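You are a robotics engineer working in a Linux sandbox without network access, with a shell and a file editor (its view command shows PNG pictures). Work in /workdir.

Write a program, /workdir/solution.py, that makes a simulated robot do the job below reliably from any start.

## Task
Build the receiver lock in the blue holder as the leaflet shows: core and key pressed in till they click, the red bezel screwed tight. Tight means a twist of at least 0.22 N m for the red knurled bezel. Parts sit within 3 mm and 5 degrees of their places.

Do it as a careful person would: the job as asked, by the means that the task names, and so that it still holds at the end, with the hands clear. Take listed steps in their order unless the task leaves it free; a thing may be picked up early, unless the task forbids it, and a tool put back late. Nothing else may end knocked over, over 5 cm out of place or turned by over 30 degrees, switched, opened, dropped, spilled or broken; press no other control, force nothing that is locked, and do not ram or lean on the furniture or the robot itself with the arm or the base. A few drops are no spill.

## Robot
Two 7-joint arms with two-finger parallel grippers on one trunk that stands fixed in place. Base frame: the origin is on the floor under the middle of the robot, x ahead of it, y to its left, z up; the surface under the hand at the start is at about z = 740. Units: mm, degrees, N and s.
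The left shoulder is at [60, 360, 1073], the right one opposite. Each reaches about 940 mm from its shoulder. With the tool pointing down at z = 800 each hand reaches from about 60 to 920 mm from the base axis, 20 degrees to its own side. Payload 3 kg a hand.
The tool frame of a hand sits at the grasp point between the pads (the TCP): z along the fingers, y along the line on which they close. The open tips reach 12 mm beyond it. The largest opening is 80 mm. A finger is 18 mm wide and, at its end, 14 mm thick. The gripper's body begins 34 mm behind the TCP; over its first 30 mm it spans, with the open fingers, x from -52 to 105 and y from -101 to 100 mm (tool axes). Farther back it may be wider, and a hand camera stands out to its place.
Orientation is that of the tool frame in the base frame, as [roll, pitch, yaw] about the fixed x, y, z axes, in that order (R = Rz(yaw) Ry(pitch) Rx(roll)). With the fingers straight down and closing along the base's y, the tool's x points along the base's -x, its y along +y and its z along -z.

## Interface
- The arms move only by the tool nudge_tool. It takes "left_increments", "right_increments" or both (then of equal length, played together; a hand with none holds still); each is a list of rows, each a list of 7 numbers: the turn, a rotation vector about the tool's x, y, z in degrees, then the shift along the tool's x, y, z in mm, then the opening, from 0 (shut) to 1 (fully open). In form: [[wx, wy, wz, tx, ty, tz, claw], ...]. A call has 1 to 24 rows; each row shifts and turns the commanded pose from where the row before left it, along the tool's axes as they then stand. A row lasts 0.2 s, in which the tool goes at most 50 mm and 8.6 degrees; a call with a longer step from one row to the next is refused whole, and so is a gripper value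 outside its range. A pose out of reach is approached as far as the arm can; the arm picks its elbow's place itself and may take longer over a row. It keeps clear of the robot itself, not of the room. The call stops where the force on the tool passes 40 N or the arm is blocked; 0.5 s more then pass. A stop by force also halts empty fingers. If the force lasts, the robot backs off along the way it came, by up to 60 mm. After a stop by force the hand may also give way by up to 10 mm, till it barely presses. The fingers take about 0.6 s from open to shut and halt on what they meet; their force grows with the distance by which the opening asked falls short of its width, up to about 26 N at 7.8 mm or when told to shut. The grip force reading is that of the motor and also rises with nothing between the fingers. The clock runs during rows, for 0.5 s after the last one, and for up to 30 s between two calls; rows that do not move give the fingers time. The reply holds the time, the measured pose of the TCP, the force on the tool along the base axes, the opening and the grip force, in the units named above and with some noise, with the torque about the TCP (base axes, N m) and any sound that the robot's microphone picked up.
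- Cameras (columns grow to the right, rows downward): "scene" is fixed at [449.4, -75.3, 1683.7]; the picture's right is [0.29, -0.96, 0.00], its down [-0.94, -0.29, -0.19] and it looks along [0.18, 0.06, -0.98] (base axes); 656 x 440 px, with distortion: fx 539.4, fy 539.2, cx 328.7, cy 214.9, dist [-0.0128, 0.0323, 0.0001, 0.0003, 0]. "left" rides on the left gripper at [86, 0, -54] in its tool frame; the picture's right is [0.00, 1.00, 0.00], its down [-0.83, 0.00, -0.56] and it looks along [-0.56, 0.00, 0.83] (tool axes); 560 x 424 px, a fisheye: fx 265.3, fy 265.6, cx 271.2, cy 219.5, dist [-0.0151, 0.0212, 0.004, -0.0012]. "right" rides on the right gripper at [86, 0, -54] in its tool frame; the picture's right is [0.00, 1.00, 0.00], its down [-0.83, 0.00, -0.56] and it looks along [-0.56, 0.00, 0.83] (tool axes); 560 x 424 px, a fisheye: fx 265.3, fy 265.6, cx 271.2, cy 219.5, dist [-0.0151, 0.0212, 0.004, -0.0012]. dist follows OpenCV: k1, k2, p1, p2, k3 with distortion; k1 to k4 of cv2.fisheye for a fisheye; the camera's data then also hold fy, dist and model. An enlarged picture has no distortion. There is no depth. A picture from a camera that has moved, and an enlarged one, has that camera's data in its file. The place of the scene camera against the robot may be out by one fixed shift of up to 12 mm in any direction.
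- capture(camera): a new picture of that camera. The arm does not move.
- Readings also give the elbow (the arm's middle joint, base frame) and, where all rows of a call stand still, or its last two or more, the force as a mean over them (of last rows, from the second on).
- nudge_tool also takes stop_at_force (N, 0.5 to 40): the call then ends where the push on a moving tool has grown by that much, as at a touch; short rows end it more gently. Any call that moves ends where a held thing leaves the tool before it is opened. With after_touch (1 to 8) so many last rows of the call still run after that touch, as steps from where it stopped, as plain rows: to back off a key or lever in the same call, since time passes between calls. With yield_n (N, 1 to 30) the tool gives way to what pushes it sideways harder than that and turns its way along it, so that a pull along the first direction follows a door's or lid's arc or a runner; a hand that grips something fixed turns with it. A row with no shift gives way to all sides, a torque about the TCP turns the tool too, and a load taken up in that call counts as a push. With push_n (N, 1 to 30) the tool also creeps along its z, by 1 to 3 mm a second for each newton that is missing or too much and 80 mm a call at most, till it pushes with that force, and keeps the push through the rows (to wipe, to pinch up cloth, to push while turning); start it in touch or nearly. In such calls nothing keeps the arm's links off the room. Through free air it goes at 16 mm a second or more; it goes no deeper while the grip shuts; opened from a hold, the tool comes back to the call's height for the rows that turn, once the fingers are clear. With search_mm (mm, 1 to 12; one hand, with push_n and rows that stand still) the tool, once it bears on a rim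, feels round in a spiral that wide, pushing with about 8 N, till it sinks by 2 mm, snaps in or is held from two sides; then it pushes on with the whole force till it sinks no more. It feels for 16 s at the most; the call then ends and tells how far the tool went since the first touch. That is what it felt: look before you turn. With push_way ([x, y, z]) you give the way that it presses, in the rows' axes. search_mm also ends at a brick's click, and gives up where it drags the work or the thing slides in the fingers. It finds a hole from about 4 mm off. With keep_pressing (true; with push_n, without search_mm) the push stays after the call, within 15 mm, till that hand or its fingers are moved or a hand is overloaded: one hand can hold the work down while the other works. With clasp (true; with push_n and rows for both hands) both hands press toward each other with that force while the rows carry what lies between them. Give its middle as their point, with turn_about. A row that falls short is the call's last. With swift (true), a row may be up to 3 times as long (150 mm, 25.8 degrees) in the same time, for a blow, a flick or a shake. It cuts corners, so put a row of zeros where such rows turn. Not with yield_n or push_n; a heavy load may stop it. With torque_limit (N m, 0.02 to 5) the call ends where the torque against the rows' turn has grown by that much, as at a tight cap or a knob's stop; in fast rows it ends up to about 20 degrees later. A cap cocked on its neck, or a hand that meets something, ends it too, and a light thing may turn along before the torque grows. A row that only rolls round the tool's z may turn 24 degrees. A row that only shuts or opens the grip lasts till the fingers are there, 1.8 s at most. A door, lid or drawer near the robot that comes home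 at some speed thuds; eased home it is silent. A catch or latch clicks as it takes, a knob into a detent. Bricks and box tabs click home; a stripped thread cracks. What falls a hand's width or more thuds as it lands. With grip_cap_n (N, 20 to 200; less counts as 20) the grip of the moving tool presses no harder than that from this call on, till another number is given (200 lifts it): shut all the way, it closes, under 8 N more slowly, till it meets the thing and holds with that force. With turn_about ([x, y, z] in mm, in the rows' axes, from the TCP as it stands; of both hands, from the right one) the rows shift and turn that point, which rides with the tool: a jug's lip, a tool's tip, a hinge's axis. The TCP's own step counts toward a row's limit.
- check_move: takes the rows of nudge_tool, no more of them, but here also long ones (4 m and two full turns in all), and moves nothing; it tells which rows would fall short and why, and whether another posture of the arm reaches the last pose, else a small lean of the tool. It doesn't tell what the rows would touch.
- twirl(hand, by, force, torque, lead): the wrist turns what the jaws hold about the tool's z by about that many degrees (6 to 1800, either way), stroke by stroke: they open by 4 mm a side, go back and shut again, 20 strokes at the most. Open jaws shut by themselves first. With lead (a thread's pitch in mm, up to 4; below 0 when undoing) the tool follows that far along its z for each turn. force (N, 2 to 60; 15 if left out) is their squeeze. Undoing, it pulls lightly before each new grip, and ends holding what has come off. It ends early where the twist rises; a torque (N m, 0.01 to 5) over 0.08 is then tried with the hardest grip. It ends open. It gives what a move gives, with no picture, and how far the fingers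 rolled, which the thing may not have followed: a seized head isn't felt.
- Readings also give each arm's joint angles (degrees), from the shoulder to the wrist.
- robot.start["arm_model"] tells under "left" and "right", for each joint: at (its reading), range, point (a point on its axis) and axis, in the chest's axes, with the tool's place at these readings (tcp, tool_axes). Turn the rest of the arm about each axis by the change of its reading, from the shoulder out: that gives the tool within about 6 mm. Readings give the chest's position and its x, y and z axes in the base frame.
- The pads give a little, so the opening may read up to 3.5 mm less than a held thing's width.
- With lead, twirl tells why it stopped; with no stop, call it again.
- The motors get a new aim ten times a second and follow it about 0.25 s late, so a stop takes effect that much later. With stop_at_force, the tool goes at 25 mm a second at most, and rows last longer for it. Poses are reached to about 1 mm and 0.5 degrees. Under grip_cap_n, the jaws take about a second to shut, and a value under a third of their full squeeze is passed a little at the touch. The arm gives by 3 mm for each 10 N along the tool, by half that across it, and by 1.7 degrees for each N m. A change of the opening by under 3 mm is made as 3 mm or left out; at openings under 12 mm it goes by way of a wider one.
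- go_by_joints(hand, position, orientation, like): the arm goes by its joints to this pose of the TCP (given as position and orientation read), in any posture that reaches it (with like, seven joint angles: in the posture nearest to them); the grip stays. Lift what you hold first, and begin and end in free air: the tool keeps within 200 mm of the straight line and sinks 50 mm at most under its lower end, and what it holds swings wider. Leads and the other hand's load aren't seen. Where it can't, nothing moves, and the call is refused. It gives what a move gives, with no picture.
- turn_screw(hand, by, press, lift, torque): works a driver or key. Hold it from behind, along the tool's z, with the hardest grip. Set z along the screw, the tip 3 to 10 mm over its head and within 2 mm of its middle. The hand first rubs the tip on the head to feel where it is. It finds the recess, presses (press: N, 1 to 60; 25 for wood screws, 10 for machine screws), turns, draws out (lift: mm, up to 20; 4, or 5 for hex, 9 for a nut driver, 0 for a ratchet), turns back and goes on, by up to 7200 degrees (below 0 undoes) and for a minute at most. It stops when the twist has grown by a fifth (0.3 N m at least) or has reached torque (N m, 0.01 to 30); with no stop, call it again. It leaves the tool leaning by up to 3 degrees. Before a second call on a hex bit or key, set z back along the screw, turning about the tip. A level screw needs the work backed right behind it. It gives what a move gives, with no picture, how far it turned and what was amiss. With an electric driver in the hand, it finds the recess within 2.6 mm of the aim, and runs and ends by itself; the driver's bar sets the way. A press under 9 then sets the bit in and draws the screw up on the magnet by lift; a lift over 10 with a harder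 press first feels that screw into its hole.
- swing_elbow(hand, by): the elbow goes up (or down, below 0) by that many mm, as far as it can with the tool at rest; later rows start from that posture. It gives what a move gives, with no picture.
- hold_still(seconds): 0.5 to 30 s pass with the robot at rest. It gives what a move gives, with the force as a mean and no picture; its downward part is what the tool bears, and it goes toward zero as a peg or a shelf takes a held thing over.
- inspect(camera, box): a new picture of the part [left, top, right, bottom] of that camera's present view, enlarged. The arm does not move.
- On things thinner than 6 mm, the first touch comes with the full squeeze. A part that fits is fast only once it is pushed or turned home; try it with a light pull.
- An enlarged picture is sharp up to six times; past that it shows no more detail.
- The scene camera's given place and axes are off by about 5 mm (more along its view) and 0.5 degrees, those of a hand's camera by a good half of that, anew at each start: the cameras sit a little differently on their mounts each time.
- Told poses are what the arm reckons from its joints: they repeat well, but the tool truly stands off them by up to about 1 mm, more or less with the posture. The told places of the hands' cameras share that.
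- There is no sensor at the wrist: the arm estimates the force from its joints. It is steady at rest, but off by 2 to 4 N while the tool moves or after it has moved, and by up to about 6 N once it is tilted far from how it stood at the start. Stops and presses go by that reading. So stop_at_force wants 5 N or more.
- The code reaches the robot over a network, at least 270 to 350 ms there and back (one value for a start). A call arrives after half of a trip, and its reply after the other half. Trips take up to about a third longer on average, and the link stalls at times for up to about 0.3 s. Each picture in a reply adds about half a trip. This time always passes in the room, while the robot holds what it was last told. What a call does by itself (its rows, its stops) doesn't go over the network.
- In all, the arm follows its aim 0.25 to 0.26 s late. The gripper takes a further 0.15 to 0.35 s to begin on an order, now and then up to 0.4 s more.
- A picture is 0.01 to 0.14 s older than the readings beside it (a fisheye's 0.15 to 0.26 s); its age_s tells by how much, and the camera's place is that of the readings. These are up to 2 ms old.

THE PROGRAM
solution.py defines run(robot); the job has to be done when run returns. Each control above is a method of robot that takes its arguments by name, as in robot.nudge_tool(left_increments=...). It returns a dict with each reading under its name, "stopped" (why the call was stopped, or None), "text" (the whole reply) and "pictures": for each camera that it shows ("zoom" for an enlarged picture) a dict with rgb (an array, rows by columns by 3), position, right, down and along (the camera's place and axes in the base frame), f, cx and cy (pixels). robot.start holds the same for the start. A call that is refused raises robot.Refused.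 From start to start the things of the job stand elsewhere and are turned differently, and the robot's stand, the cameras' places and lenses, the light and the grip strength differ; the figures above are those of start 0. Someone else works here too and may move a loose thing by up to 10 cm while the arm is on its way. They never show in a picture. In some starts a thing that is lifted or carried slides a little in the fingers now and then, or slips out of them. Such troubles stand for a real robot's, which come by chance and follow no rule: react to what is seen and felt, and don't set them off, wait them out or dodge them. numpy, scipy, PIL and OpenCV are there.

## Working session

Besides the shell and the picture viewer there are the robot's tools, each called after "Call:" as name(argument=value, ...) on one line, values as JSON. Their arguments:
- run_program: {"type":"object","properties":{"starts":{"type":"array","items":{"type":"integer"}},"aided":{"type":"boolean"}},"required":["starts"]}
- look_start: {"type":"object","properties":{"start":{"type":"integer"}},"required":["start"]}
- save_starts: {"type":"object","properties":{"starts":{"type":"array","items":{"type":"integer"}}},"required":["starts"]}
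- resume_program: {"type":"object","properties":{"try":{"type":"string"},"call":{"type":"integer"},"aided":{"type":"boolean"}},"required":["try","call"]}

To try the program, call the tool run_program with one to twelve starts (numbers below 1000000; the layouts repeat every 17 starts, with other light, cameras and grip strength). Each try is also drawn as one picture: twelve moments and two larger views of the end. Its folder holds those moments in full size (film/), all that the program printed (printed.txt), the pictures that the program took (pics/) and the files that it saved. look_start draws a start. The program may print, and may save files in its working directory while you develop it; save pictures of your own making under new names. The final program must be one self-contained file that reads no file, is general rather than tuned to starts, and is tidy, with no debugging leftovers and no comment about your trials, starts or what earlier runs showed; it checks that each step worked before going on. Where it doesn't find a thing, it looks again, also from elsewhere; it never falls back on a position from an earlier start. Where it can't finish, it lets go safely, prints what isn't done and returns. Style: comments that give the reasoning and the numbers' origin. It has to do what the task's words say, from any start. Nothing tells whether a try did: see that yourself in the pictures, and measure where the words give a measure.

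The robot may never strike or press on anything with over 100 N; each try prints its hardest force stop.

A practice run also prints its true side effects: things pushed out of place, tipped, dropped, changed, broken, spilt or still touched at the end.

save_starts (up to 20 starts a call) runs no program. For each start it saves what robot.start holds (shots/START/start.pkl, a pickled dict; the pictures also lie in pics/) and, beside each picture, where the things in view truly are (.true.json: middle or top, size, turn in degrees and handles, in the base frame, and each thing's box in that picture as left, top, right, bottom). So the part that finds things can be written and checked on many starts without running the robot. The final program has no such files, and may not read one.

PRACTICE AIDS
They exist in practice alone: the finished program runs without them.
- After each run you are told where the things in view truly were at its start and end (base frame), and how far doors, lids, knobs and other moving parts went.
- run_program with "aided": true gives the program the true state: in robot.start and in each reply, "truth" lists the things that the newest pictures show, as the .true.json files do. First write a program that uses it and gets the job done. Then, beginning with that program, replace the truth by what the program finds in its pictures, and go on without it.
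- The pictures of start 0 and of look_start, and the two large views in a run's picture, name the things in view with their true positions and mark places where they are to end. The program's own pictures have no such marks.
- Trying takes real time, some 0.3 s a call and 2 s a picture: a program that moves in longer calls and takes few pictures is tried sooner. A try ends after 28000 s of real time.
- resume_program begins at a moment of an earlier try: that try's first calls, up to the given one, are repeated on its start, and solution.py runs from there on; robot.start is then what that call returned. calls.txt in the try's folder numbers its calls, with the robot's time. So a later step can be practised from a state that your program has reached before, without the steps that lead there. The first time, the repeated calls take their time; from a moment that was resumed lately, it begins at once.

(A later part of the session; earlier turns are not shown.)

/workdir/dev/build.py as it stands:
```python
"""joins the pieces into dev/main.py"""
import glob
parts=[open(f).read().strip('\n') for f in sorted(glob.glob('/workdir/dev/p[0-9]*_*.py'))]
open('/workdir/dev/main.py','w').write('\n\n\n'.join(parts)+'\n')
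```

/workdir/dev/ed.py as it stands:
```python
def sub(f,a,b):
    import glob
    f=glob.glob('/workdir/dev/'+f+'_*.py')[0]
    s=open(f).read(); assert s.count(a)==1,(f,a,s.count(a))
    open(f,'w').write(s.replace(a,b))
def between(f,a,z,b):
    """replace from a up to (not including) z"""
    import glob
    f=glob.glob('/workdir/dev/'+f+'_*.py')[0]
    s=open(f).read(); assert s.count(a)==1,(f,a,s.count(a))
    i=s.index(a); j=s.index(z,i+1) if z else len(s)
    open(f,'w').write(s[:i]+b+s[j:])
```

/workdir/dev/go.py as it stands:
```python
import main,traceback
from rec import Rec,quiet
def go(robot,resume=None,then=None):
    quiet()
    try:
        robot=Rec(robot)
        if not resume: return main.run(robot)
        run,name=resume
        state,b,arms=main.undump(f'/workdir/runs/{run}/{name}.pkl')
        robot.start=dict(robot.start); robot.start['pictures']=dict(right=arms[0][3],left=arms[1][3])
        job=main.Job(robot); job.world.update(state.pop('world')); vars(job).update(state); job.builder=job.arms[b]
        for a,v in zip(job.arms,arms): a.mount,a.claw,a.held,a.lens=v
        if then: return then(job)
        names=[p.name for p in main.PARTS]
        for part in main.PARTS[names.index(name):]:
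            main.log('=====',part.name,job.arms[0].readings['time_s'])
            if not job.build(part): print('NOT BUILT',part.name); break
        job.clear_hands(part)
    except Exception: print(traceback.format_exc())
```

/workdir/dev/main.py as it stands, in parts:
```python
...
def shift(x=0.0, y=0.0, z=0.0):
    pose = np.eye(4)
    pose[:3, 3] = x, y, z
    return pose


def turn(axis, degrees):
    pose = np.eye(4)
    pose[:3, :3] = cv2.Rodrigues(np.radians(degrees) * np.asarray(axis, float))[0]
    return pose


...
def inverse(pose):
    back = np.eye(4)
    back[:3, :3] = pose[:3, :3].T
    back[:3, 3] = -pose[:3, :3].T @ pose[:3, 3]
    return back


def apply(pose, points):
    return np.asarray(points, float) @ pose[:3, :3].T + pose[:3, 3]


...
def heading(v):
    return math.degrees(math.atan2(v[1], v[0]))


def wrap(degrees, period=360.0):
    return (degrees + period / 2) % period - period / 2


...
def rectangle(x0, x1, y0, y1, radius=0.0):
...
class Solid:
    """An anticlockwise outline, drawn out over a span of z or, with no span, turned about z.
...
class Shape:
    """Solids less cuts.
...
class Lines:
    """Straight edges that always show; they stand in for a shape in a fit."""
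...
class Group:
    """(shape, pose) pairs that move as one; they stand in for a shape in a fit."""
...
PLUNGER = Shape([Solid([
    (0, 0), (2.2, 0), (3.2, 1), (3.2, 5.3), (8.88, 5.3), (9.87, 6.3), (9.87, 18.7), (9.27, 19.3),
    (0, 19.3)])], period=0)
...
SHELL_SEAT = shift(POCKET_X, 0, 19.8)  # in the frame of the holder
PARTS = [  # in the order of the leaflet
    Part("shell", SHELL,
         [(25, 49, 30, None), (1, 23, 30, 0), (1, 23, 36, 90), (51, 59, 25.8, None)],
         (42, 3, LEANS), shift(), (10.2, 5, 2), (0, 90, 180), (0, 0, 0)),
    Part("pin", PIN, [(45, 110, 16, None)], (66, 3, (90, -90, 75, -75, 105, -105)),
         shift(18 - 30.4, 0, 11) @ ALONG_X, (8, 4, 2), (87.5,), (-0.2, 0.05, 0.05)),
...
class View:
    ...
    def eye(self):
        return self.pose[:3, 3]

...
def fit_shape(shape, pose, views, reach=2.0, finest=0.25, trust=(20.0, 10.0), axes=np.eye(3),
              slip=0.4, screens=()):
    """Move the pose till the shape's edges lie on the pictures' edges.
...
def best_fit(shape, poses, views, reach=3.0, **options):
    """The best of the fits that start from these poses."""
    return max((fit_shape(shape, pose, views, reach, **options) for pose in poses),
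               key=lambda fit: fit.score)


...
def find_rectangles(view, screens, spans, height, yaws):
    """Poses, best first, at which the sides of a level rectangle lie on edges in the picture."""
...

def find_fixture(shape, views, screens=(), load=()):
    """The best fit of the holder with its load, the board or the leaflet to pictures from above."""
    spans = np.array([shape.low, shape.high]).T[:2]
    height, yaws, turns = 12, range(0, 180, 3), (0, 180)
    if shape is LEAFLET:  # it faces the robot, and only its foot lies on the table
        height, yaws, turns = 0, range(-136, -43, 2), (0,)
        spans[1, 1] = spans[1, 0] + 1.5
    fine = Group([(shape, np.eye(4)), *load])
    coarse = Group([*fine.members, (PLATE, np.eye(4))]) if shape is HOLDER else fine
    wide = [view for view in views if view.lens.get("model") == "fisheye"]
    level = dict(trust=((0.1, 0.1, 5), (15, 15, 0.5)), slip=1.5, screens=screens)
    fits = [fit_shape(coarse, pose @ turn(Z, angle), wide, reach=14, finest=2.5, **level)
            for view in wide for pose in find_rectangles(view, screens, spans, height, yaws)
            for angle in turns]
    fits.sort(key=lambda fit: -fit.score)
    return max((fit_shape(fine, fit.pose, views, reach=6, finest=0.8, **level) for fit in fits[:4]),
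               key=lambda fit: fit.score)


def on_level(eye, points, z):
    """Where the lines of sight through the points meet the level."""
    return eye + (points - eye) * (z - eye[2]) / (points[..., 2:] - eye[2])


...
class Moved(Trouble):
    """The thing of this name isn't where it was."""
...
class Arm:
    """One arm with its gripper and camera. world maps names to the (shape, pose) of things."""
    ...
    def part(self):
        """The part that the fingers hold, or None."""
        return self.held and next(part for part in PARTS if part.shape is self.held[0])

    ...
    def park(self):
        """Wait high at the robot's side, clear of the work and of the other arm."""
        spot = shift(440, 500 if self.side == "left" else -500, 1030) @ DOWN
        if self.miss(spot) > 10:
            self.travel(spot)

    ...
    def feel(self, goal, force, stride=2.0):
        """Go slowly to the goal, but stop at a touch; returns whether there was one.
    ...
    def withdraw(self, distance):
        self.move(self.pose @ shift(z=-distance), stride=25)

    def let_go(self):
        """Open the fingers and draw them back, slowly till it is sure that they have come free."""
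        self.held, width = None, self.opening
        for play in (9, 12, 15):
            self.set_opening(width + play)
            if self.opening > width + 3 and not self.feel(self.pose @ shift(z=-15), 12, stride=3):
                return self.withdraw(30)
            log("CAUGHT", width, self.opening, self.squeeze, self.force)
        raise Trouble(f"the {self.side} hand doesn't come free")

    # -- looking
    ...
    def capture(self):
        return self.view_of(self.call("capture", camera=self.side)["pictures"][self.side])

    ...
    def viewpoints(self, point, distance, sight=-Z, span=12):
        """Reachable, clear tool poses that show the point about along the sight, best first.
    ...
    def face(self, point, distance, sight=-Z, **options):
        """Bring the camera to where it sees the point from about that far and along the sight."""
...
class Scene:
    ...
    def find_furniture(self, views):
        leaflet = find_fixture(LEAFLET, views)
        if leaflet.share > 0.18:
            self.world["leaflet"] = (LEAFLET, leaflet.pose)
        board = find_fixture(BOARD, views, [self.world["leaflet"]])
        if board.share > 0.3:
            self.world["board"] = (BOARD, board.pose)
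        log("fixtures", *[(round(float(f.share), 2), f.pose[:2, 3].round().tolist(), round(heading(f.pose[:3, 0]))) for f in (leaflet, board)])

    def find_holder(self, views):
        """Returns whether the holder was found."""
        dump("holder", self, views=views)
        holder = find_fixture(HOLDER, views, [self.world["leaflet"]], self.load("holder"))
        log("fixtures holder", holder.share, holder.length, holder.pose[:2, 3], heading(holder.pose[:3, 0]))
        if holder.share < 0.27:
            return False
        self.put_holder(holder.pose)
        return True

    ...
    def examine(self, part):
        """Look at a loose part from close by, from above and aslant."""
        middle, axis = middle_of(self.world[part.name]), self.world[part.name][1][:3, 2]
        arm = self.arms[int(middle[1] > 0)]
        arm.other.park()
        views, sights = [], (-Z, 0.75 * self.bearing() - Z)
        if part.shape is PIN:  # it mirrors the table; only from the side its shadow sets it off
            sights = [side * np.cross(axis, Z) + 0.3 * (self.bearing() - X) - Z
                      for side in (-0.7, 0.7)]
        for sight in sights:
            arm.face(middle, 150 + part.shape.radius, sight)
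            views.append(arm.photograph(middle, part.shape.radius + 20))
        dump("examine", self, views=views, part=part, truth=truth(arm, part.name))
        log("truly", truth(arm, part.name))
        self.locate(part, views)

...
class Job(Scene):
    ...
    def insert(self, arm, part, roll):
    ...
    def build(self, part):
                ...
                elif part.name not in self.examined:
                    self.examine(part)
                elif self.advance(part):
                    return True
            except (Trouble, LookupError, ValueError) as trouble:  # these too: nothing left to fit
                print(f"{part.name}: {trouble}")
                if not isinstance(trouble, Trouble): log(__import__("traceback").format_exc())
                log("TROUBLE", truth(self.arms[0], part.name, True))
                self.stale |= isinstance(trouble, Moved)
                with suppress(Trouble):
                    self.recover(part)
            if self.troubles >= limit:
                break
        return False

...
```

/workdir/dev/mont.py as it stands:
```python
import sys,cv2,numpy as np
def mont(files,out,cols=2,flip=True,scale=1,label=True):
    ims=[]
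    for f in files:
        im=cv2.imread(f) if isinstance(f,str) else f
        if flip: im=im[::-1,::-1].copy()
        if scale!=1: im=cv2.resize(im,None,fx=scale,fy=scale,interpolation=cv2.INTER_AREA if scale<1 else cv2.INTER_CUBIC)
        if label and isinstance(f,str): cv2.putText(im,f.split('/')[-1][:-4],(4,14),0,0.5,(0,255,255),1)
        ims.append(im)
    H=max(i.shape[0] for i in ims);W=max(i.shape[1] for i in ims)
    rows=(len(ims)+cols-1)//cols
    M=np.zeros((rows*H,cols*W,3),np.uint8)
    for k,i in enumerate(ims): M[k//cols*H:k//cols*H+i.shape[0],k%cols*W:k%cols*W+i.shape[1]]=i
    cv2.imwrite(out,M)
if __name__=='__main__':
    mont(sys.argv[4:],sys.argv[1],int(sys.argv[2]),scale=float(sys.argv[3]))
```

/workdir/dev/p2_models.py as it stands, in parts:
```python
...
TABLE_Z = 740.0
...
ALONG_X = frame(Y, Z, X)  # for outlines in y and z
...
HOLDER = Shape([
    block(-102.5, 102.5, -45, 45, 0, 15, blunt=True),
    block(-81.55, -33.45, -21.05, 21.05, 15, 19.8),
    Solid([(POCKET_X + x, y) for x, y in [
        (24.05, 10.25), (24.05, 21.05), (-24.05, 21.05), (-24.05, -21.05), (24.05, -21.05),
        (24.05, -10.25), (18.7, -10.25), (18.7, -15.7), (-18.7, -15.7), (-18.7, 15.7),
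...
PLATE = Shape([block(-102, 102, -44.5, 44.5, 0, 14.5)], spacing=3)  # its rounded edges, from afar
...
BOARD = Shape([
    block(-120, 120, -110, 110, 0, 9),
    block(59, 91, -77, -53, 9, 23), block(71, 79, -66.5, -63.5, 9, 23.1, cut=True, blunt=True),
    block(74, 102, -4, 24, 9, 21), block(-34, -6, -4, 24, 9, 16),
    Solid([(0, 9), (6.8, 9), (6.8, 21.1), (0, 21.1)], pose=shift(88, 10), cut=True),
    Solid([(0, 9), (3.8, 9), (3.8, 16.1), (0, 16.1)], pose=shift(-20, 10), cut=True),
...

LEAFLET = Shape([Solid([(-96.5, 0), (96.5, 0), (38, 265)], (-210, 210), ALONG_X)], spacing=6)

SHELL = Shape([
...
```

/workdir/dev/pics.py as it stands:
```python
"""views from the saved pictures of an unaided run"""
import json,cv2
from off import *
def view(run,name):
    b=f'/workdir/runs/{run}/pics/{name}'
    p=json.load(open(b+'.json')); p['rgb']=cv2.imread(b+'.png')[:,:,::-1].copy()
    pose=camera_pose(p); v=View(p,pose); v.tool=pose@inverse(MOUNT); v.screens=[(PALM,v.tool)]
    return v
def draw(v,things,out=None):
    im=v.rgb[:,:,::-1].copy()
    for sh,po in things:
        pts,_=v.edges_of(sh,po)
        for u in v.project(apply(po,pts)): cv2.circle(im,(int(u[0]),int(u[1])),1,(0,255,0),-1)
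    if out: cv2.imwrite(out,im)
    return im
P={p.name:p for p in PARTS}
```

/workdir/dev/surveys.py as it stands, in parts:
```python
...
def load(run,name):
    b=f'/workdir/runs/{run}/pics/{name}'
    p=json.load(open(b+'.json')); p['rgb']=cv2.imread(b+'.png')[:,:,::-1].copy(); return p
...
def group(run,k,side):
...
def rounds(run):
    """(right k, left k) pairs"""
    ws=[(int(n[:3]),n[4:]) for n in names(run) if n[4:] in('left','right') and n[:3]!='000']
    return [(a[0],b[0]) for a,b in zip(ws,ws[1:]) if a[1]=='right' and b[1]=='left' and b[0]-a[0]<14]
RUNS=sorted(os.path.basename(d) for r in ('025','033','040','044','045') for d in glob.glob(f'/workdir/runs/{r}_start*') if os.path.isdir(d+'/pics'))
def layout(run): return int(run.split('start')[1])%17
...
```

```bash
cd /workdir/dev; sed -n 38,48p p2_models.py; grep -n "def rectangle" -A8 p1*.py; python3 - <<'E'
from ed import *
sub('p2','''LEAFLET = Shape([Solid([(-96.5, 0), (96.5, 0), (38, 265)], (-210, 210), ALONG_X)], spacing=6)
''','''LEAFLET = Shape([Solid([(-96.5, 0), (96.5, 0), (52, 265), (-96.5, 6)], (-210, 210), ALONG_X)],
                spacing=6)
# What shows clearly of it: the borders of the sheet, which rises at 60 degrees, and its dark panel.
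SHEET = Lines([apply(shift(0, -96.5, 6) @ turn(X, 60), [(*corners[k - 1], 0), (*corners[k], 0)])
               for corners in (rectangle(-210, 210, 0, 299), rectangle(58.5, 196, 16, 76))
               for k in range(4)], spacing=4)
''')
between('p4','def find_fixture','def on_level','''def find_fixture(shape, views, last=None, screens=(), load=()):
    """The best fit of the holder with its load, the board or the leaflet to pictures from above.

    Where it was last seen, as (shape, pose), is always among the places tried.
    """
    spans = np.array([shape.low, shape.high]).T[:2]
    height, yaws, turns = 12, range(0, 180, 3), (0, 180)
    coarse = fine = Group([(shape, np.eye(4)), *load])
    if shape is HOLDER:
        coarse = Group([*fine.members, (PLATE, np.eye(4))])
    if shape is LEAFLET:  # it faces the robot, and only its foot lies near the table
        height, yaws, turns = 6, range(-136, -43, 2), (0,)
        spans[1, 1] = spans[1, 0] + 1.5
        coarse = fine = SHEET
    wide = [view for view in views if view.lens.get("model") == "fisheye"]
    level = dict(trust=((0.1, 0.1, 5), (15, 15, 0.5)), slip=1.5, screens=screens)
    fits = [fit_shape(coarse, pose @ turn(Z, angle), wide, reach=14, finest=2.5, **level)
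            for view in wide for pose in find_rectangles(view, screens, spans, height, yaws)
            for angle in turns]
    poses = [fit.pose for fit in sorted(fits, key=lambda fit: -fit.score)[:4]]
    if last and last[0] is shape:
        poses.append(shift(*last[1][:2, 3], TABLE_Z) @ turn(Z, heading(last[1][:3, 0])))
    return best_fit(fine, poses, views, 6, finest=0.8, **level)


''')
sub('p7','find_fixture(LEAFLET, views)','find_fixture(LEAFLET, views, self.world["leaflet"])')
sub('p7','find_fixture(BOARD, views, [self.world["leaflet"]])','find_fixture(BOARD, views, self.world.get("board"), [self.world["leaflet"]])')
sub('p7','''find_fixture(HOLDER, views, [self.world["leaflet"]], self.load("holder"))''','''find_fixture(HOLDER, views, self.world.get("holder"), [self.world["leaflet"]],
                              self.load("holder"))''')
E
python3 build.py; cat > t64.py <<'E'
from surveys import *
import time
for run in RUNS[int(sys.argv[1])::2]:
    for r in rounds(run)[:6]:
        vs=[v for k,s in zip(r,('right','left')) for v in group(run,k,s)]
        seen=[]; real=main.fit_shape
        def spy(*a,**k):
            f=real(*a,**k)
            if k.get('finest')==0.8: seen.append(f)
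            return f
        main.fit_shape=spy; t=time.time()
        f=find_fixture(LEAFLET,vs); main.fit_shape=real
        other=max([g.share for g in seen if math.dist(g.pose[:2,3],f.pose[:2,3])>25],default=0)
        print(layout(run),run,r[0],f'{f.share:.2f} {f.length:.0f} {f.pose[0,3]:.0f} {f.pose[1,3]:.0f} {heading(f.pose[:3,0]):.1f} other {other:.2f} n {sum(math.dist(g.pose[:2,3],f.pose[:2,3])<25 for g in seen)} t {time.time()-t:.1f}',flush=True)
E
export OMP_NUM_THREADS=1 OPENBLAS_NUM_THREADS=1; time (python3 t64.py 0 > /tmp/a0 & python3 t64.py 1 > /tmp/a1; wait); cat /tmp/a0 /tmp/a1 | sort -n | sed 's/_start/_/'
```

```text
    block(74, 102, -4, 24, 9, 21), block(-34, -6, -4, 24, 9, 16),
    Solid([(0, 9), (6.8, 9), (6.8, 21.1), (0, 21.1)], pose=shift(88, 10), cut=True),
    Solid([(0, 9), (3.8, 9), (3.8, 16.1), (0, 16.1)], pose=shift(-20, 10), cut=True),
    *[v_rest(x, 78, [(16, 9), (16, 24), (10, 24), (0, 13.7)]) for x in (-22, 30)]], spacing=2.5)

LEAFLET = Shape([Solid([(-96.5, 0), (96.5, 0), (38, 265)], (-210, 210), ALONG_X)], spacing=6)

SHELL = Shape([
    block(-18, 18, -15, 15, 0, 24, radius=4),
    Solid([(10.1, 24), (14.96, 24), (14.96, 49), (13.96, 50), (12.9, 50), (12.9, 59.3), (12.2, 60),
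           (10.9, 60), (10.1, 59.2)]),
103:def rectangle(x0, x1, y0, y1, radius=0.0):
104-    if not radius:
105-        return [(x0, y0), (x1, y0), (x1, y1), (x0, y1)]
106-    centres = rectangle(x0 + radius, x1 - radius, y0 + radius, y1 - radius)
107-    return [(x + radius * math.cos(a), y + radius * math.sin(a))
108-            for k, (x, y) in enumerate(centres)
109-            for a in np.radians(180 + 90 * k + np.linspace(0, 90, 5))]
110-
111-
0 040_102 325 0.87 3259 910 -46 -89.6 other 0.42 n 1 t 1.7
0 040_102 9 0.74 4071 910 -45 -89.6 other 0.14 n 2 t 1.7
0 044_119 9 0.73 3889 911 -46 -90.1 other 0.12 n 2 t 1.7
1 040_103 9 0.75 3619 955 -64 -91.9 other 0.13 n 2 t 1.7
1 044_120 263 0.85 3059 954 -63 -91.9 other 0.23 n 1 t 1.6
1 044_120 293 0.79 3785 953 -63 -91.8 other 0.13 n 2 t 1.7
1 044_120 394 0.81 3109 951 -62 -91.8 other 0.12 n 1 t 1.9
1 044_120 409 0.73 2087 951 -63 -91.9 other 0.18 n 2 t 1.5
1 044_120 9 0.73 3651 952 -61 -91.8 other 0.13 n 2 t 1.6
2 025_36 9 0.73 3626 967 40 -88.8 other 0.19 n 2 t 1.9
2 040_104 9 0.79 3552 966 38 -88.9 other 0.12 n 2 t 1.7
2 044_121 9 0.77 3585 970 39 -88.8 other 0.14 n 2 t 1.7
3 025_37 196 0.89 2738 905 -110 -89.7 other 0.21 n 1 t 1.7
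3 025_37 9 0.74 3913 905 -110 -89.7 other 0.19 n 2 t 1.6
3 040_105 159 0.79 3851 906 -107 -89.5 other 0.35 n 2 t 1.6
3 040_105 531 0.86 2871 905 -107 -89.5 other 0.28 n 1 t 1.7
3 040_105 9 0.75 3914 905 -109 -89.6 other 0.24 n 2 t 1.7
3 044_122 373 0.88 2700 907 -111 -89.7 other 0.35 n 1 t 1.7
3 044_122 408 0.73 3502 903 -111 -89.8 other 0.40 n 1 t 1.8
3 044_122 9 0.75 3845 902 -110 -89.9 other 0.25 n 2 t 1.7
4 040_106 143 0.82 3254 913 -105 -91.5 other 0.51 n 1 t 1.6
4 040_106 337 0.79 3400 913 -106 -91.6 other 0.40 n 1 t 1.7
4 040_106 371 0.82 3006 914 -105 -91.4 other 0.42 n 1 t 1.8
4 040_106 399 0.80 3390 913 -106 -91.6 other 0.40 n 1 t 1.7
4 040_106 9 0.75 3945 912 -105 -91.7 other 0.15 n 2 t 1.6
4 040_106 96 0.87 2824 914 -105 -91.4 other 0.34 n 1 t 1.7
4 044_123 9 0.74 3855 913 -104 -91.7 other 0.15 n 2 t 1.7
5 040_107 9 0.72 3395 970 -59 -90.2 other 0.11 n 2 t 1.6
5 044_124 9 0.75 3557 968 -61 -90.4 other 0.25 n 2 t 1.7
6 025_40 305 0.80 3649 916 -3 -90.9 other 0.50 n 2 t 1.6
6 025_40 9 0.74 4137 916 1 -91.0 other 0.13 n 2 t 1.6
6 033_74 291 0.79 3646 917 -1 -90.9 other 0.50 n 1 t 1.5
6 033_74 9 0.77 4035 916 -0 -90.8 other 0.22 n 2 t 1.6
6 040_108 343 0.73 3820 919 -1 -91.2 other 0.14 n 2 t 1.7
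6 040_108 389 0.75 4182 918 -2 -91.1 other 0.14 n 2 t 1.7
6 040_108 416 0.73 3697 918 -1 -91.1 other 0.12 n 2 t 1.7
6 040_108 9 0.76 3617 918 -2 -91.1 other 0.45 n 1 t 1.7
6 044_125 299 0.71 3681 917 1 -91.1 other 0.41 n 1 t 1.7
6 044_125 9 0.70 3983 918 2 -91.0 other 0.25 n 2 t 1.7
7 033_75 125 0.54 2677 912 -109 -89.1 other 0.31 n 1 t 1.5
7 033_75 150 0.73 3773 911 -130 -89.0 other 0.17 n 2 t 1.5
7 033_75 170 0.79 3199 910 -129 -89.2 other 0.31 n 1 t 1.6
7 033_75 287 0.73 3676 910 -129 -89.2 other 0.22 n 1 t 1.6
7 033_75 9 0.75 3855 910 -129 -89.1 other 0.19 n 2 t 1.5
7 040_109 9 0.73 3914 912 -131 -89.0 other 0.22 n 2 t 1.7
7 045_126 222 0.92 2444 911 -130 -89.0 other 0.31 n 1 t 1.7
7 045_126 9 0.73 3749 912 -130 -89.0 other 0.13 n 2 t 1.6
8 033_76 9 0.66 3593 918 -184 -89.5 other 0.19 n 2 t 1.8
8 045_127 320 0.76 3195 917 -183 -90.0 other 0.33 n 1 t 2.1
8 045_127 335 0.65 1779 916 -183 -89.8 other 0.23 n 1 t 1.7
8 045_127 59 0.52 2251 920 -152 -89.8 other 0.47 n 1 t 1.6
8 045_127 9 0.72 3493 917 -183 -90.0 other 0.21 n 2 t 1.6
9 025_43 313 0.75 3680 904 74 -88.1 other 0.47 n 1 t 1.4
9 025_43 9 0.67 3863 904 75 -88.0 other 0.12 n 2 t 1.7
9 033_77 156 0.73 4151 907 75 -88.2 other 0.15 n 2 t 1.4
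9 033_77 293 0.73 4150 907 77 -88.3 other 0.14 n 2 t 1.5
9 033_77 9 0.75 3937 908 78 -88.2 other 0.45 n 2 t 1.5
9 045_128 127 0.70 4042 904 75 -88.3 other 0.14 n 2 t 1.7
9 045_128 163 0.74 3952 905 74 -88.4 other 0.18 n 2 t 1.7
9 045_128 48 0.76 4117 906 75 -88.4 other 0.37 n 2 t 1.8
9 045_128 9 0.77 3922 904 75 -88.3 other 0.45 n 3 t 1.7
10 025_44 9 0.73 2817 1012 -4 -89.5 other 0.35 n 1 t 1.3
10 033_78 169 0.72 3252 1018 -5 -89.5 other 0.52 n 2 t 1.5
10 033_78 308 0.74 3450 1018 -5 -89.4 other 0.52 n 2 t 1.6
10 033_78 533 0.71 3256 1018 -5 -89.5 other 0.51 n 2 t 1.6
10 033_78 9 0.73 2913 1017 -5 -89.5 other 0.38 n 2 t 1.5
10 045_129 9 0.75 2895 1014 -5 -89.6 other 0.51 n 2 t 1.4
11 033_79 9 0.67 3516 959 -42 -88.4 other 0.19 n 2 t 1.6
11 045_130 146 0.74 3295 961 -43 -88.5 other 0.21 n 2 t 2.1
11 045_130 9 0.74 3494 962 -41 -88.2 other 0.10 n 2 t 1.8
12 025_46 9 0.72 4226 909 18 -88.6 other 0.11 n 2 t 1.5
12 033_80 104 0.78 4112 907 17 -88.5 other 0.11 n 2 t 1.6
12 033_80 9 0.79 4228 906 17 -88.5 other 0.11 n 2 t 1.5
12 045_131 174 0.82 3628 907 17 -88.4 other 0.46 n 2 t 1.7
12 045_131 9 0.77 4213 907 18 -88.3 other 0.11 n 2 t 1.7
13 033_81 144 0.75 3733 912 -4 -88.5 other 0.48 n 1 t 1.7
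13 033_81 182 0.77 4046 914 -7 -88.3 other 0.17 n 2 t 1.7
13 033_81 9 0.73 3988 913 -3 -88.4 other 0.22 n 2 t 1.6
13 045_132 9 0.74 4089 911 -1 -88.1 other 0.10 n 2 t 1.7
14 025_48 271 0.70 3046 1012 88 -91.6 other 0.52 n 1 t 1.5
14 025_48 299 0.69 3151 1012 88 -91.5 other 0.52 n 1 t 1.6
14 025_48 327 0.75 3286 1011 88 -91.6 other 0.37 n 2 t 1.7
14 025_48 346 0.69 3504 1010 88 -91.6 other 0.51 n 3 t 1.6
14 025_48 361 0.58 1604 1009 87 -91.3 other 0.34 n 1 t 1.9
14 025_48 9 0.70 3193 1010 88 -91.5 other 0.49 n 2 t 1.4
14 044_116 290 0.70 3089 1011 88 -91.7 other 0.52 n 2 t 1.6
14 044_116 9 0.75 3239 1008 88 -91.7 other 0.50 n 3 t 1.5
14 045_133 9 0.69 3035 1011 89 -91.7 other 0.50 n 2 t 1.6
15 025_49 238 0.75 3963 919 -49 -91.3 other 0.19 n 2 t 1.6
15 025_49 253 0.72 2124 917 -50 -91.1 other 0.31 n 2 t 1.5
15 025_49 281 0.82 3604 919 -48 -91.4 other 0.40 n 1 t 1.6
15 025_49 296 0.72 2595 918 -49 -91.4 other 0.18 n 3 t 1.7
15 025_49 311 0.86 2774 918 -48 -91.4 other 0.22 n 1 t 1.7
15 025_49 9 0.70 4066 917 -49 -91.2 other 0.22 n 2 t 1.5
15 040_100 402 0.83 3399 917 -47 -90.9 other 0.48 n 1 t 1.5
15 040_100 462 0.80 3572 918 -47 -91.1 other 0.47 n 2 t 1.7
15 040_100 9 0.76 3890 916 -47 -91.0 other 0.22 n 2 t 1.4
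15 044_117 9 0.72 4030 918 -47 -91.2 other 0.17 n 2 t 1.7
15 045_134 136 0.76 3701 919 -49 -91.1 other 0.49 n 1 t 1.9
15 045_134 269 0.77 3753 919 -47 -91.1 other 0.16 n 2 t 1.6
15 045_134 394 0.74 3547 918 -49 -91.1 other 0.40 n 1 t 1.7
15 045_134 413 0.82 3575 920 -48 -91.2 other 0.47 n 1 t 1.7
15 045_134 9 0.75 3813 917 -49 -91.0 other 0.21 n 2 t 1.7
15 045_134 99 0.82 3309 919 -47 -91.2 other 0.47 n 1 t 1.7
16 040_101 9 0.75 3718 957 47 -92.3 other 0.11 n 2 t 1.6
16 044_118 155 0.70 3426 960 53 -92.4 other 0.42 n 3 t 1.9
16 044_118 9 0.76 3780 961 53 -92.2 other 0.10 n 2 t 1.7
16 045_135 9 0.78 3809 956 53 -92.2 other 0.11 n 2 t 1.7
real	1m56.052s
user	3m8.995s
sys	0m2.333s
```

```bash
cd /workdir/dev; python3 - <<'E'
from ed import *
sub('p4','height, yaws, turns = 12, range(0, 180, 3), (0, 180)','height, yaws, variants = 12, range(0, 180, 3), [turn(Z, 0), turn(Z, 180)]')
sub('p4','height, yaws, turns = 6, range(-136, -43, 2), (0,)','height, yaws, variants = 6, range(-136, -43, 2), [shift(x) for x in (-30, 0, 30)]')
sub('p4','pose @ turn(Z, angle), wide','pose @ variant, wide')
sub('p4','for angle in turns]','for variant in variants]')
sub('p7','''        if leaflet.share > 0.18:
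''','''        if leaflet.share > 0.45:  # in its true place it has 0.65 to 0.9
''')
E
python3 build.py; cat > t65.py <<'E'
from surveys import *
def search(*a,**k):
    seen=[]; real=main.fit_shape
    def spy(*a,**k):
        f=real(*a,**k)
        if k.get('finest')==0.8: seen.append(f)
        return f
    main.fit_shape=spy; f=find_fixture(*a,**k); main.fit_shape=real
    near=lambda g: math.dist(g.pose[:2,3],f.pose[:2,3])<25 and abs(wrap(heading(g.pose[:3,0])-heading(f.pose[:3,0])))<15
    return f,max([g.share for g in seen if not near(g)],default=0)
for run in RUNS[int(sys.argv[1])::2]:
    first={}
    for r in rounds(run)[:4]:
        vs=[v for k,s in zip(r,('right','left')) for v in group(run,k,s)]
        out=f'{layout(run)} {run} {r[0]}'
        L,o=search(LEAFLET,vs); scr=[(LEAFLET,L.pose)]
        load=[(p.shape,SHELL_SEAT@p.seat) for p in PARTS[:(r[0]>70)+(r[0]>140)]]
        for n,(f,o) in dict(L=(L,o),B=search(BOARD,vs,None,scr),H=search(HOLDER,vs,None,scr,load)).items():
            first.setdefault(n,f.pose); d=math.dist(first[n][:2,3],f.pose[:2,3]); a=abs(wrap(heading(first[n][:3,0])-heading(f.pose[:3,0])))
            out+=f' {n} {f.share:.2f} {o:.2f} {d:.0f} {a:.0f}'
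        print(out,flush=True)
E
export OMP_NUM_THREADS=1 OPENBLAS_NUM_THREADS=1; time (python3 t65.py 0 > /tmp/a0 & python3 t65.py 1 > /tmp/a1; wait); cat /tmp/a0 /tmp/a1 > /tmp/a; python3 - <<'E'
import numpy as np
rows=[l.split() for l in open('/tmp/a')]
print(len(rows))
for n,i in (('L',4),('B',9),('H',14)):
    a=np.array([[float(x) for x in r[i:i+4]] for r in rows]); bad=(a[:,2]>8)|(a[:,3]>4)
    print(n,'share',np.percentile(a[~bad,0],[0,5,50,100]),'other',np.percentile(a[:,1],[50,95,100]),'least margin',(a[~bad,0]-a[~bad,1]).min())
    for r,b in zip(rows,bad):
        if b: print('  ',*r[:3],*r[i:i+4])
E
```

```text
98
L share [0.65 0.69 0.75 0.92] other [0.   0.51 0.57] least margin 0.17999999999999994
B share [0.43 0.5  0.55 0.63] other [0.36  0.423 0.47 ] least margin 0.10999999999999999
H share [0.24   0.3185 0.485  0.61  ] other [0.13   0.2015 0.23  ] least margin 0.13
real	6m23.308s
user	10m50.709s
sys	0m6.671s
```

```bash
cd /workdir/dev; grep -n "def build" -A42 p8*.py | grep -n -E "stale|limit|except|print" ; python3 - <<'E'
from ed import *
sub('p7','''        arm = self.arms[int(middle[1] > 0)]
        arm.other.park()
        views, sights''','''        arm, distance = self.arms[int(middle[1] > 0)], 150 + part.shape.radius
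        arm.other.park()
        if not arm.viewpoints(middle, distance):  # more likely, something else was taken for it
            self.mistakes.append((part.name, middle))
            raise Moved(f"the {part.name} seems to lie out of reach")
        views, sights''')
sub('p7','arm.face(middle, 150 + part.shape.radius, sight)','arm.face(middle, distance, sight)')
sub('p8','''                self.stale |= isinstance(trouble, Moved)
''','''                # Troubles that keep coming may stem from a wrong idea of where things are.
                self.stale |= isinstance(trouble, Moved) or (limit - self.troubles) % 5 == 1
''')
E
python3 build.py; python3 t61.py
cd ..; awk '$1>=105 && $1<=200 {printf "%s:%s:%s ", $1,$2,substr($4,1,2)}' runs/044_start121/calls.txt
```

```text
3:465-        limit = self.troubles + 14
12:474-                if self.stale or not (carrier or part.name in self.world):
14:476-                    self.stale = False
23:485-            except (Trouble, LookupError, ValueError) as trouble:  # these too: nothing left to fit
24:486-                print(f"{part.name}: {trouble}")
27:489-                self.stale |= isinstance(trouble, Moved)
30:492-            if self.troubles >= limit:
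43:505-                except Trouble:
right [-2.66  0.13 -0.83] 0.8311367721412707
left [-1.3  -0.77 -0.12] 0.738241397613092
leaflet share 0.7489028897333135 1277.1763455060202 3201.722470248025
holder True
leaflet [ 916.74 -183.08  740.06] -89.98569149122915
board [663.96  55.32 739.8 ] -90.27711395425769
holder [ 605.16 -200.79  740.2 ] -73.35228610154827
True {'core': array([678.33,  20.47, 758.81]), 'boot': array([666.07, 144.58, 759.35]), 'bezel': array([601.93,  63.01, 756.54]), 'key': array([600.8 , -18.43, 774.75])}
leaflet share 0.7191798755520844 1840.91637336791 4986.502502648444
holder True
leaflet [ 916.72 -183.45  739.55] -90.00050763310787
board [663.99  54.95 739.23] -90.21334897452283
holder [ 604.54 -200.76  740.2 ] -73.37015897644024
True {'core': array([679.04,  19.39, 756.27]), 'boot': array([667.17, 144.49, 759.39]), 'bezel': array([602.37,  62.56, 755.43]), 'key': array([601.11, -18.3 , 774.81])}
105:242.2:nu 106:244.1:nu 107:244.4:in 108:248.6:nu 109:248.9:in 110:251.2:nu 111:254.1:go 112:255.7:nu 113:256.2:in 114:260.8:nu 115:262.7:nu 116:263.0:in 117:265.1:nu 118:266.4:nu 119:266.8:in 120:269.0:nu 121:270.6:nu 122:272.4:nu 123:273.8:nu 124:275.1:nu 125:276.7:nu 126:279.1:nu 127:279.5:in 128:282.7:nu 129:286.2:go 130:286.6:in 131:288.8:nu 132:292.3:go 133:292.7:in 134:294.6:nu 135:295.8:nu 136:296.3:in 137:298.6:nu 138:300.3:nu 139:301.9:nu 140:303.4:nu 141:304.6:nu 142:306.7:nu 143:308.6:nu 144:310.4:nu 145:311.6:nu 146:313.6:nu 147:314.9:nu 148:316.9:nu 149:318.9:nu 150:321.5:nu 151:322.0:in 152:324.7:nu 153:327.4:go 154:331.4:go 155:333.3:nu 156:333.7:in 157:337.9:nu 158:339.6:nu 159:341.1:nu 160:341.4:in 161:344.9:nu 162:346.2:nu 163:347.5:nu 164:350.4:nu 165:351.7:nu 166:353.2:nu 167:355.3:nu 168:356.7:nu 169:358.2:nu 170:358.7:in 171:363.4:go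 172:367.2:go 173:368.8:nu 174:369.2:in 175:371.6:nu 176:375.2:go 177:376.9:nu 178:377.2:in 179:382.8:nu 180:384.3:nu 181:384.6:in 182:386.9:nu 183:388.2:nu 184:388.5:in 185:391.2:nu 186:393.0:nu 187:394.7:nu 188:396.2:nu 189:397.4:nu 190:399.1:nu 191:401.6:nu 192:402.0:in 193:405.1:nu 194:408.6:go 195:409.0:in 196:411.3:nu 197:415.1:go 198:415.4:in 199:417.8:nu 200:419.1:nu 
```

```bash
cd /workdir; sed -n '/^def beside/,/^# ---/p' solution.py; python3 - <<'E'
import glob,os,subprocess,json
k=121
calls=[l.split() for l in open(f'runs/044_start{k}/calls.txt')]
pc=[int(c[0]) for c in calls if c[3] in('inspect','capture')]
fs=sorted(f for f in glob.glob(f'runs/044_start{k}/pics/*.png') if not os.path.basename(f).startswith('000'))
sel=[(c,f) for c,f in zip(pc,fs) if 125<=c<=157]
print([(c,os.path.basename(f)) for c,f in sel])
subprocess.run(['python3','dev/mont.py','/tmp/m.png','3','0.75']+[f for c,f in sel])
E
ls runs/044_start121/film
```

```text
def beside(grips, giver, width, least=1.8):
    """The grips that a second hand can take, and see to, while the giver's tool holds on."""
    if not grips:
        return []
    things = hand_outline(giver, width) + hand_outline(giver, width + 8)[1:]
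    way = np.array([[grip.pose @ shift(z=-back) for back in (0, 15, 30, 70)] for grip in grips])
    gaps = np.minimum(*(room(way, grips[0].width + more, things, limit=5) for more in (0, 8)))
    cameras = (way[:, 2:] @ MOUNT)[..., :3, 3].reshape(-1, 1, 3)
    fractions = np.linspace(0, 0.8, 12)[:, None]
    targets = np.repeat(way[:, 0, 2, 3], 2)[:, None, None] * Z
    sights = apply(inverse(giver), cameras + fractions * (targets - cameras)).reshape(-1, 3)
    shown = HAND.distance(sights).reshape(len(grips), -1).min(axis=1) > 6
    return [Grip(grip.pose, grip.width, grip.cost + 0.15 * (5 - gap) ** 2, grip.width + 8)
            for grip, gap in zip(grips, gaps.reshape(-1, 4).min(axis=1) * shown) if gap > least]


def meeting(giver, taker, grips, things):
    """Where the giver's tool is to be, and by which grip the taker is to take its load; or None.

    Each hand comes from its own side. Low places are preferred: from there a part falls less.
    """
    side = 1 if giver.side == "left" else -1
    attitudes = np.array([turn(Z, side * bearing) @ turn(Y, -slant) @ turn(Z, roll) @ DOWN
                          for bearing in (-30, -60, -90) for slant in (20, 45, 70, 85)
                          for roll in range(0, 360, 20)])
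    grips = sorted(grips, key=lambda grip: grip.cost)[:12]
    steps = np.array([giver.held[1] @ grip.pose for grip in grips])
    for height in (110, 150, 200):
        gives = shift(540, 0, TABLE_Z + height) @ attitudes
        give_joints, give_strain = giver.strain(gives)
        give_strain[room(gives, giver.opening, things, giver.held) < 15] = np.inf
        takes = gives[:, None] @ steps
        from_own_side = (side * takes[..., 1, 2] > 0.2) & (takes[..., 2, 2] < 0.1)
        give, grip = np.nonzero((give_strain < 1)[:, None] & from_own_side)
        if not len(give):
            continue
        takes = takes[give, grip]
        take_joints, take_strain = taker.strain(takes)
        apart = np.linalg.norm(giver.kinematics.balls(give_joints[give])[:, :, None]
                               - taker.kinematics.balls(take_joints)[:, None], axis=3)
        costs = give_strain[give] + take_strain + [grips[k].cost for k in grip] \
            + np.abs(give_joints[give] - giver.joints).max(axis=1) / 150 \
            + takes[:, 2, 2] ** 2 / 4 + np.where(apart.min(axis=(1, 2)) > 200, 0, np.inf)
        for k in np.argsort(costs)[:30]:
            way = [takes[k], takes[k] @ shift(z=-70)]
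            if costs[k] < np.inf and room(way, 50, things).min() > 15 \
                    and taker.strain(way)[1].max() < 1.5:
                return gives[give[k]], grips[grip[k]]
    return None


# ----------------------------------------------------------------------------
[(127, '153_zoom.png'), (130, '157_zoom.png'), (133, '160_zoom.png'), (136, '163_zoom.png'), (151, '180_zoom.png'), (156, '185_zoom.png')]
00_0s.png
01_80s.png
02_105s.png
03_153s.png
04_216s.png
05_269s.png
06_377s.png
07_466s.png
08_649s.png
09_927s.png
10_1030s.png
11_1158s.png
```

View /tmp/m.png

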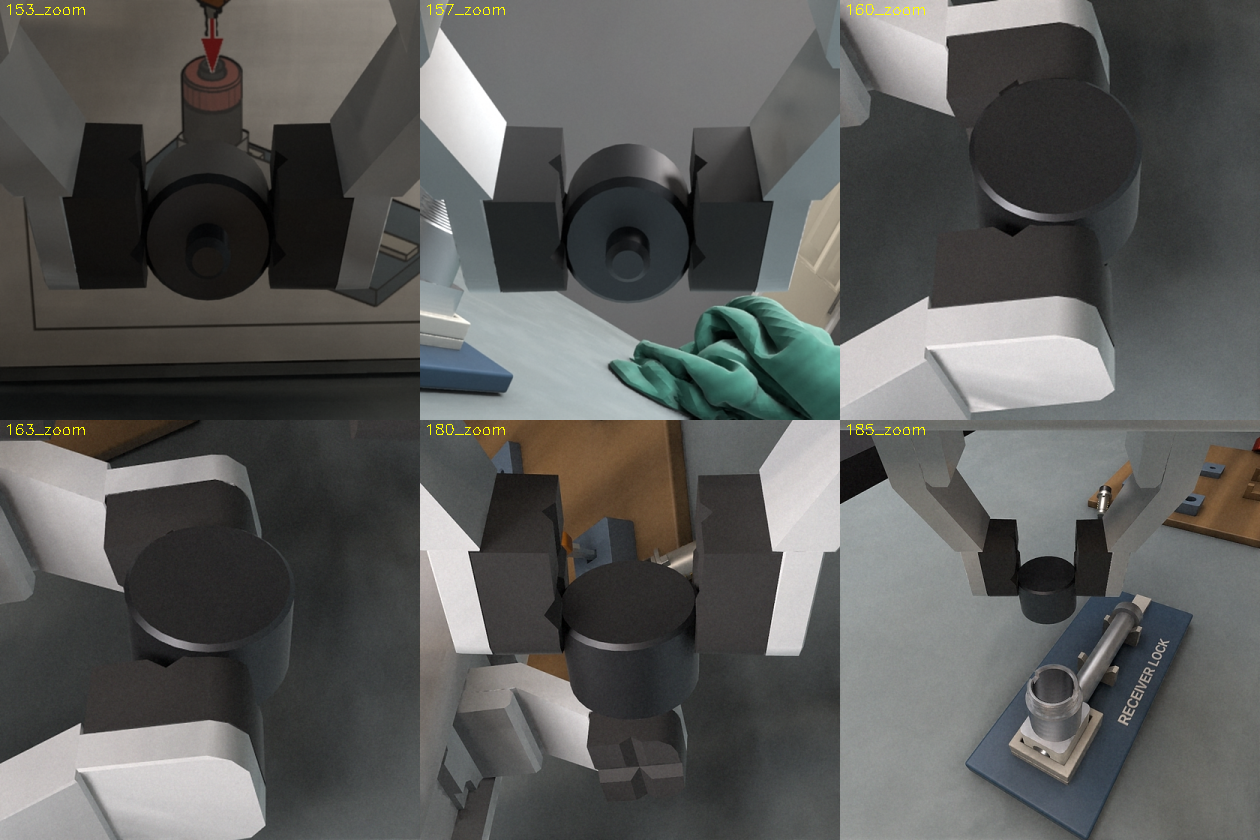

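```bash
cd /workdir; cat dev/stub.py; cat > solution.py <<'E'
import sys,numpy as np
sys.path.insert(0,'/workdir/dev')
from scipy.spatial.transform import Rotation
def pose(r,s):
    p=np.eye(4); p[:3,3]=r[s+'_position']; p[:3,:3]=Rotation.from_euler('xyz',r[s+'_orientation'],degrees=True).as_matrix(); return p
def show(t,r):
    L,R=pose(r,'left'),pose(r,'right'); rel=np.linalg.inv(L)@R
    print(t,'open',r['left_opening'],r['right_opening'],'FL',(L[:3,:3].T@r['left_wrist_force']).round(0),'FR',(L[:3,:3].T@r['right_wrist_force']).round(0),'rel',rel[:3,3].round(1),str(r.get('stopped'))[:70])
    return rel
def run(robot):
    r=robot.start; rel=show('start',r); print(rel.round(2), r['left_joint angles'], r['right_joint angles'])
    c=(r['left_opening']+9)/80
    r=robot.nudge_tool(left_increments=[[0,0,0,0,0,0,c]]*2); show('opened',r)
    robot.capture(camera='left'); robot.capture(camera='right'); robot.capture(camera='scene')
    for k in range(3):
        r=robot.nudge_tool(left_increments=[[0,0,0,0,0,-3,c]]*5+[[0,0,0,0,0,0,c]],stop_at_force=12); show('back',r)
        r=robot.hold_still(seconds=0.6); show('still',r)
    robot.capture(camera='left'); robot.capture(camera='right'); robot.inspect(camera='scene',box=[200,150,480,380])
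E
```

```text
import sys; sys.path.insert(0,'/workdir/dev')
from go import go
def run(robot): go(robot)
```

Call:
resume_program(try="044_start121", call=142)

```text
start 121: the program ran to its end; ended at 322 s after 13 calls; force stops 0; side effects: shell plunger is still touched; picture: runs/046_start121/film.png
truly, at the start (base frame, mm): blue lock holder middle [740.0, -118.0, 756.0], turned 90.0 degrees; chrome lock shell middle [624.0, 258.0, 779.0], turned 102.0 degrees; long steel pin middle [793.0, 262.0, 765.0], turned 2.0 degrees; dark plunger middle [854.0, 203.0, 750.0], turned 88.0 degrees; brass barrel middle [856.0, 287.0, 750.0], turned 3.0 degrees; rubber boot middle [662.0, 384.0, 759.0], turned 111.0 degrees; black faced core middle [630.0, 128.0, 754.0], turned -73.0 degrees; red knurled bezel middle [777.0, 380.0, 755.0], turned 125.0 degrees; orange key middle [651.0, 180.0, 775.0], turned -90.0 degrees; receiver parts board middle [715.0, 255.0, 752.0], turned -90.0 degrees; green t-shirt middle [663.0, -547.0, 781.0], its own corners (two of the hem, then the upper outer ends) [[794.0, -548.0, 743.0], [647.0, -571.0, 742.0], [759.0, -442.0, 741.0], [748.0, -614.0, 741.0]], the middle of its top edge [532.0, -521.0, 748.0], 13% lying open
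truly, at the end (base frame, mm): blue lock holder middle [740.0, -118.0, 756.0], turned 90.0 degrees; chrome lock shell middle [740.0, -176.0, 790.0], turned 90.0 degrees; long steel pin middle [740.0, -123.0, 771.0], turned 0.0 degrees; dark plunger middle [538.0, 8.0, 858.0], turned -81.0 degrees; brass barrel middle [856.0, 287.0, 750.0], turned 3.0 degrees; rubber boot middle [662.0, 384.0, 759.0], turned 111.0 degrees; black faced core middle [630.0, 128.0, 754.0], turned -73.0 degrees; red knurled bezel middle [777.0, 380.0, 755.0], turned 125.0 degrees; orange key middle [651.0, 180.0, 775.0], turned -90.0 degrees; receiver parts board middle [715.0, 255.0, 752.0], turned -90.0 degrees; receiver lock leaflet middle [968.0, 38.0, 873.0], turned -89.0 degrees
start open 18.7 18.7 FL [2. 0. 2.] FR [ 1.  1. -3.] rel [-17.5   0.7   6. ] None
[[ 2.000e-02 -1.900e-01  9.800e-01 -1.751e+01]
 [-1.000e+00 -2.000e-02  1.000e-02  6.800e-01]
 [ 2.000e-02 -9.800e-01 -1.900e-01  6.000e+00]
 [ 0.000e+00  0.000e+00  0.000e+00  1.000e+00]] [27.7, 26.6, 4.1, 121.6, 82.6, 36.5, -91.5] [14.6, 44.8, 5.1, 95.0, 54.4, 84.2, -23.6]
opened open 26.5 18.7 FL [ 1. -4.  3.] FR [ 1.  5. -4.] rel [-17.9   4.3   5.7] None
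back open 27.5 18.7 FL [1. 1. 1.] FR [ 2.  0. -1.] rel [-17.8   5.1   5.8] stopped in row 5 (left hand): the force on the tool changed by as much
still open 27.5 18.7 FL [1. 1. 0.] FR [ 2.  0. -0.] rel [-17.8   5.1   5.6] None
back open 27.5 18.7 FL [ 0. -0.  0.] FR [ 2.  0. -1.] rel [-17.5   5.3   5.7] stopped in row 6 (left hand): the force on the tool changed by as much
still open 27.5 18.7 FL [ 0. -0. -1.] FR [ 2. -0. -0.] rel [-17.5   5.3   5.7] None
back open 27.5 18.7 FL [2. 1. 0.] FR [3. 1. 1.] rel [-17.7   5.2   5.9] stopped in row 5 (left hand): the force on the tool changed by as much
still open 27.5 18.7 FL [ 3. -2. -1.] FR [ 3.  3. -0.] rel [-17.6   4.9   5.8] None
```

```bash
cd /workdir/dev; python3 - <<'E'
from ed import *
sub('p5','''                return self.withdraw(30)
''','''                return self.withdraw(30)
            if self.other.held:  # in a hand-over the tips overlap by 5 mm, and may have caught
                self.other.feel(self.other.pose @ shift(z=-7), 12, stride=1.5)
''')
E
python3 build.py; grep -n "def let_go" -A14 main.py; cd ..; cat > solution.py <<'E'
import sys,numpy as np
sys.path.insert(0,'/workdir/dev')
import main
from main import *
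main.log=lambda *a:None
def run(robot):
    arms=[]
    readings=dict(robot.start)
    for side in ('right','left'):
        a=Arm.__new__(Arm); a.robot,a.side,a.readings,a.clicks=robot,side,readings,0; a.claw=0.0; a.held=(PLUNGER,np.eye(4)); arms.append(a)
    R,L=arms; R.other,L.other=L,R
    real=Arm.call
    def call(self,control,**k):
        r=real(self,control,**k); rel=inverse(L.pose)@R.pose
        print(self.side,'open',L.opening,R.opening,'FL',(L.pose[:3,:3].T@L.force).round(0),'rel',rel[:3,3].round(1),str(r.get('stopped'))[:70]); return r
    Arm.call=call
    L.let_go()
    robot.inspect(camera='right',box=[200,20,340,160])
E
```

```text
1397:    def let_go(self):
1398-        """Open the fingers and draw them back, slowly till it is sure that they have come free."""
1399-        self.held, width = None, self.opening
1400-        for play in (9, 12, 15):
1401-            self.set_opening(width + play)
1402-            if self.opening > width + 3 and not self.feel(self.pose @ shift(z=-15), 12, stride=3):
1403-                return self.withdraw(30)
1404-            if self.other.held:  # in a hand-over the tips overlap by 5 mm, and may have caught
1405-                self.other.feel(self.other.pose @ shift(z=-7), 12, stride=1.5)
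1406-            log("CAUGHT", width, self.opening, self.squeeze, self.force)
1407-        raise Trouble(f"the {self.side} hand doesn't come free")
1408-
1409-    # -- looking
1410-
1411-    def view_of(self, picture):
```

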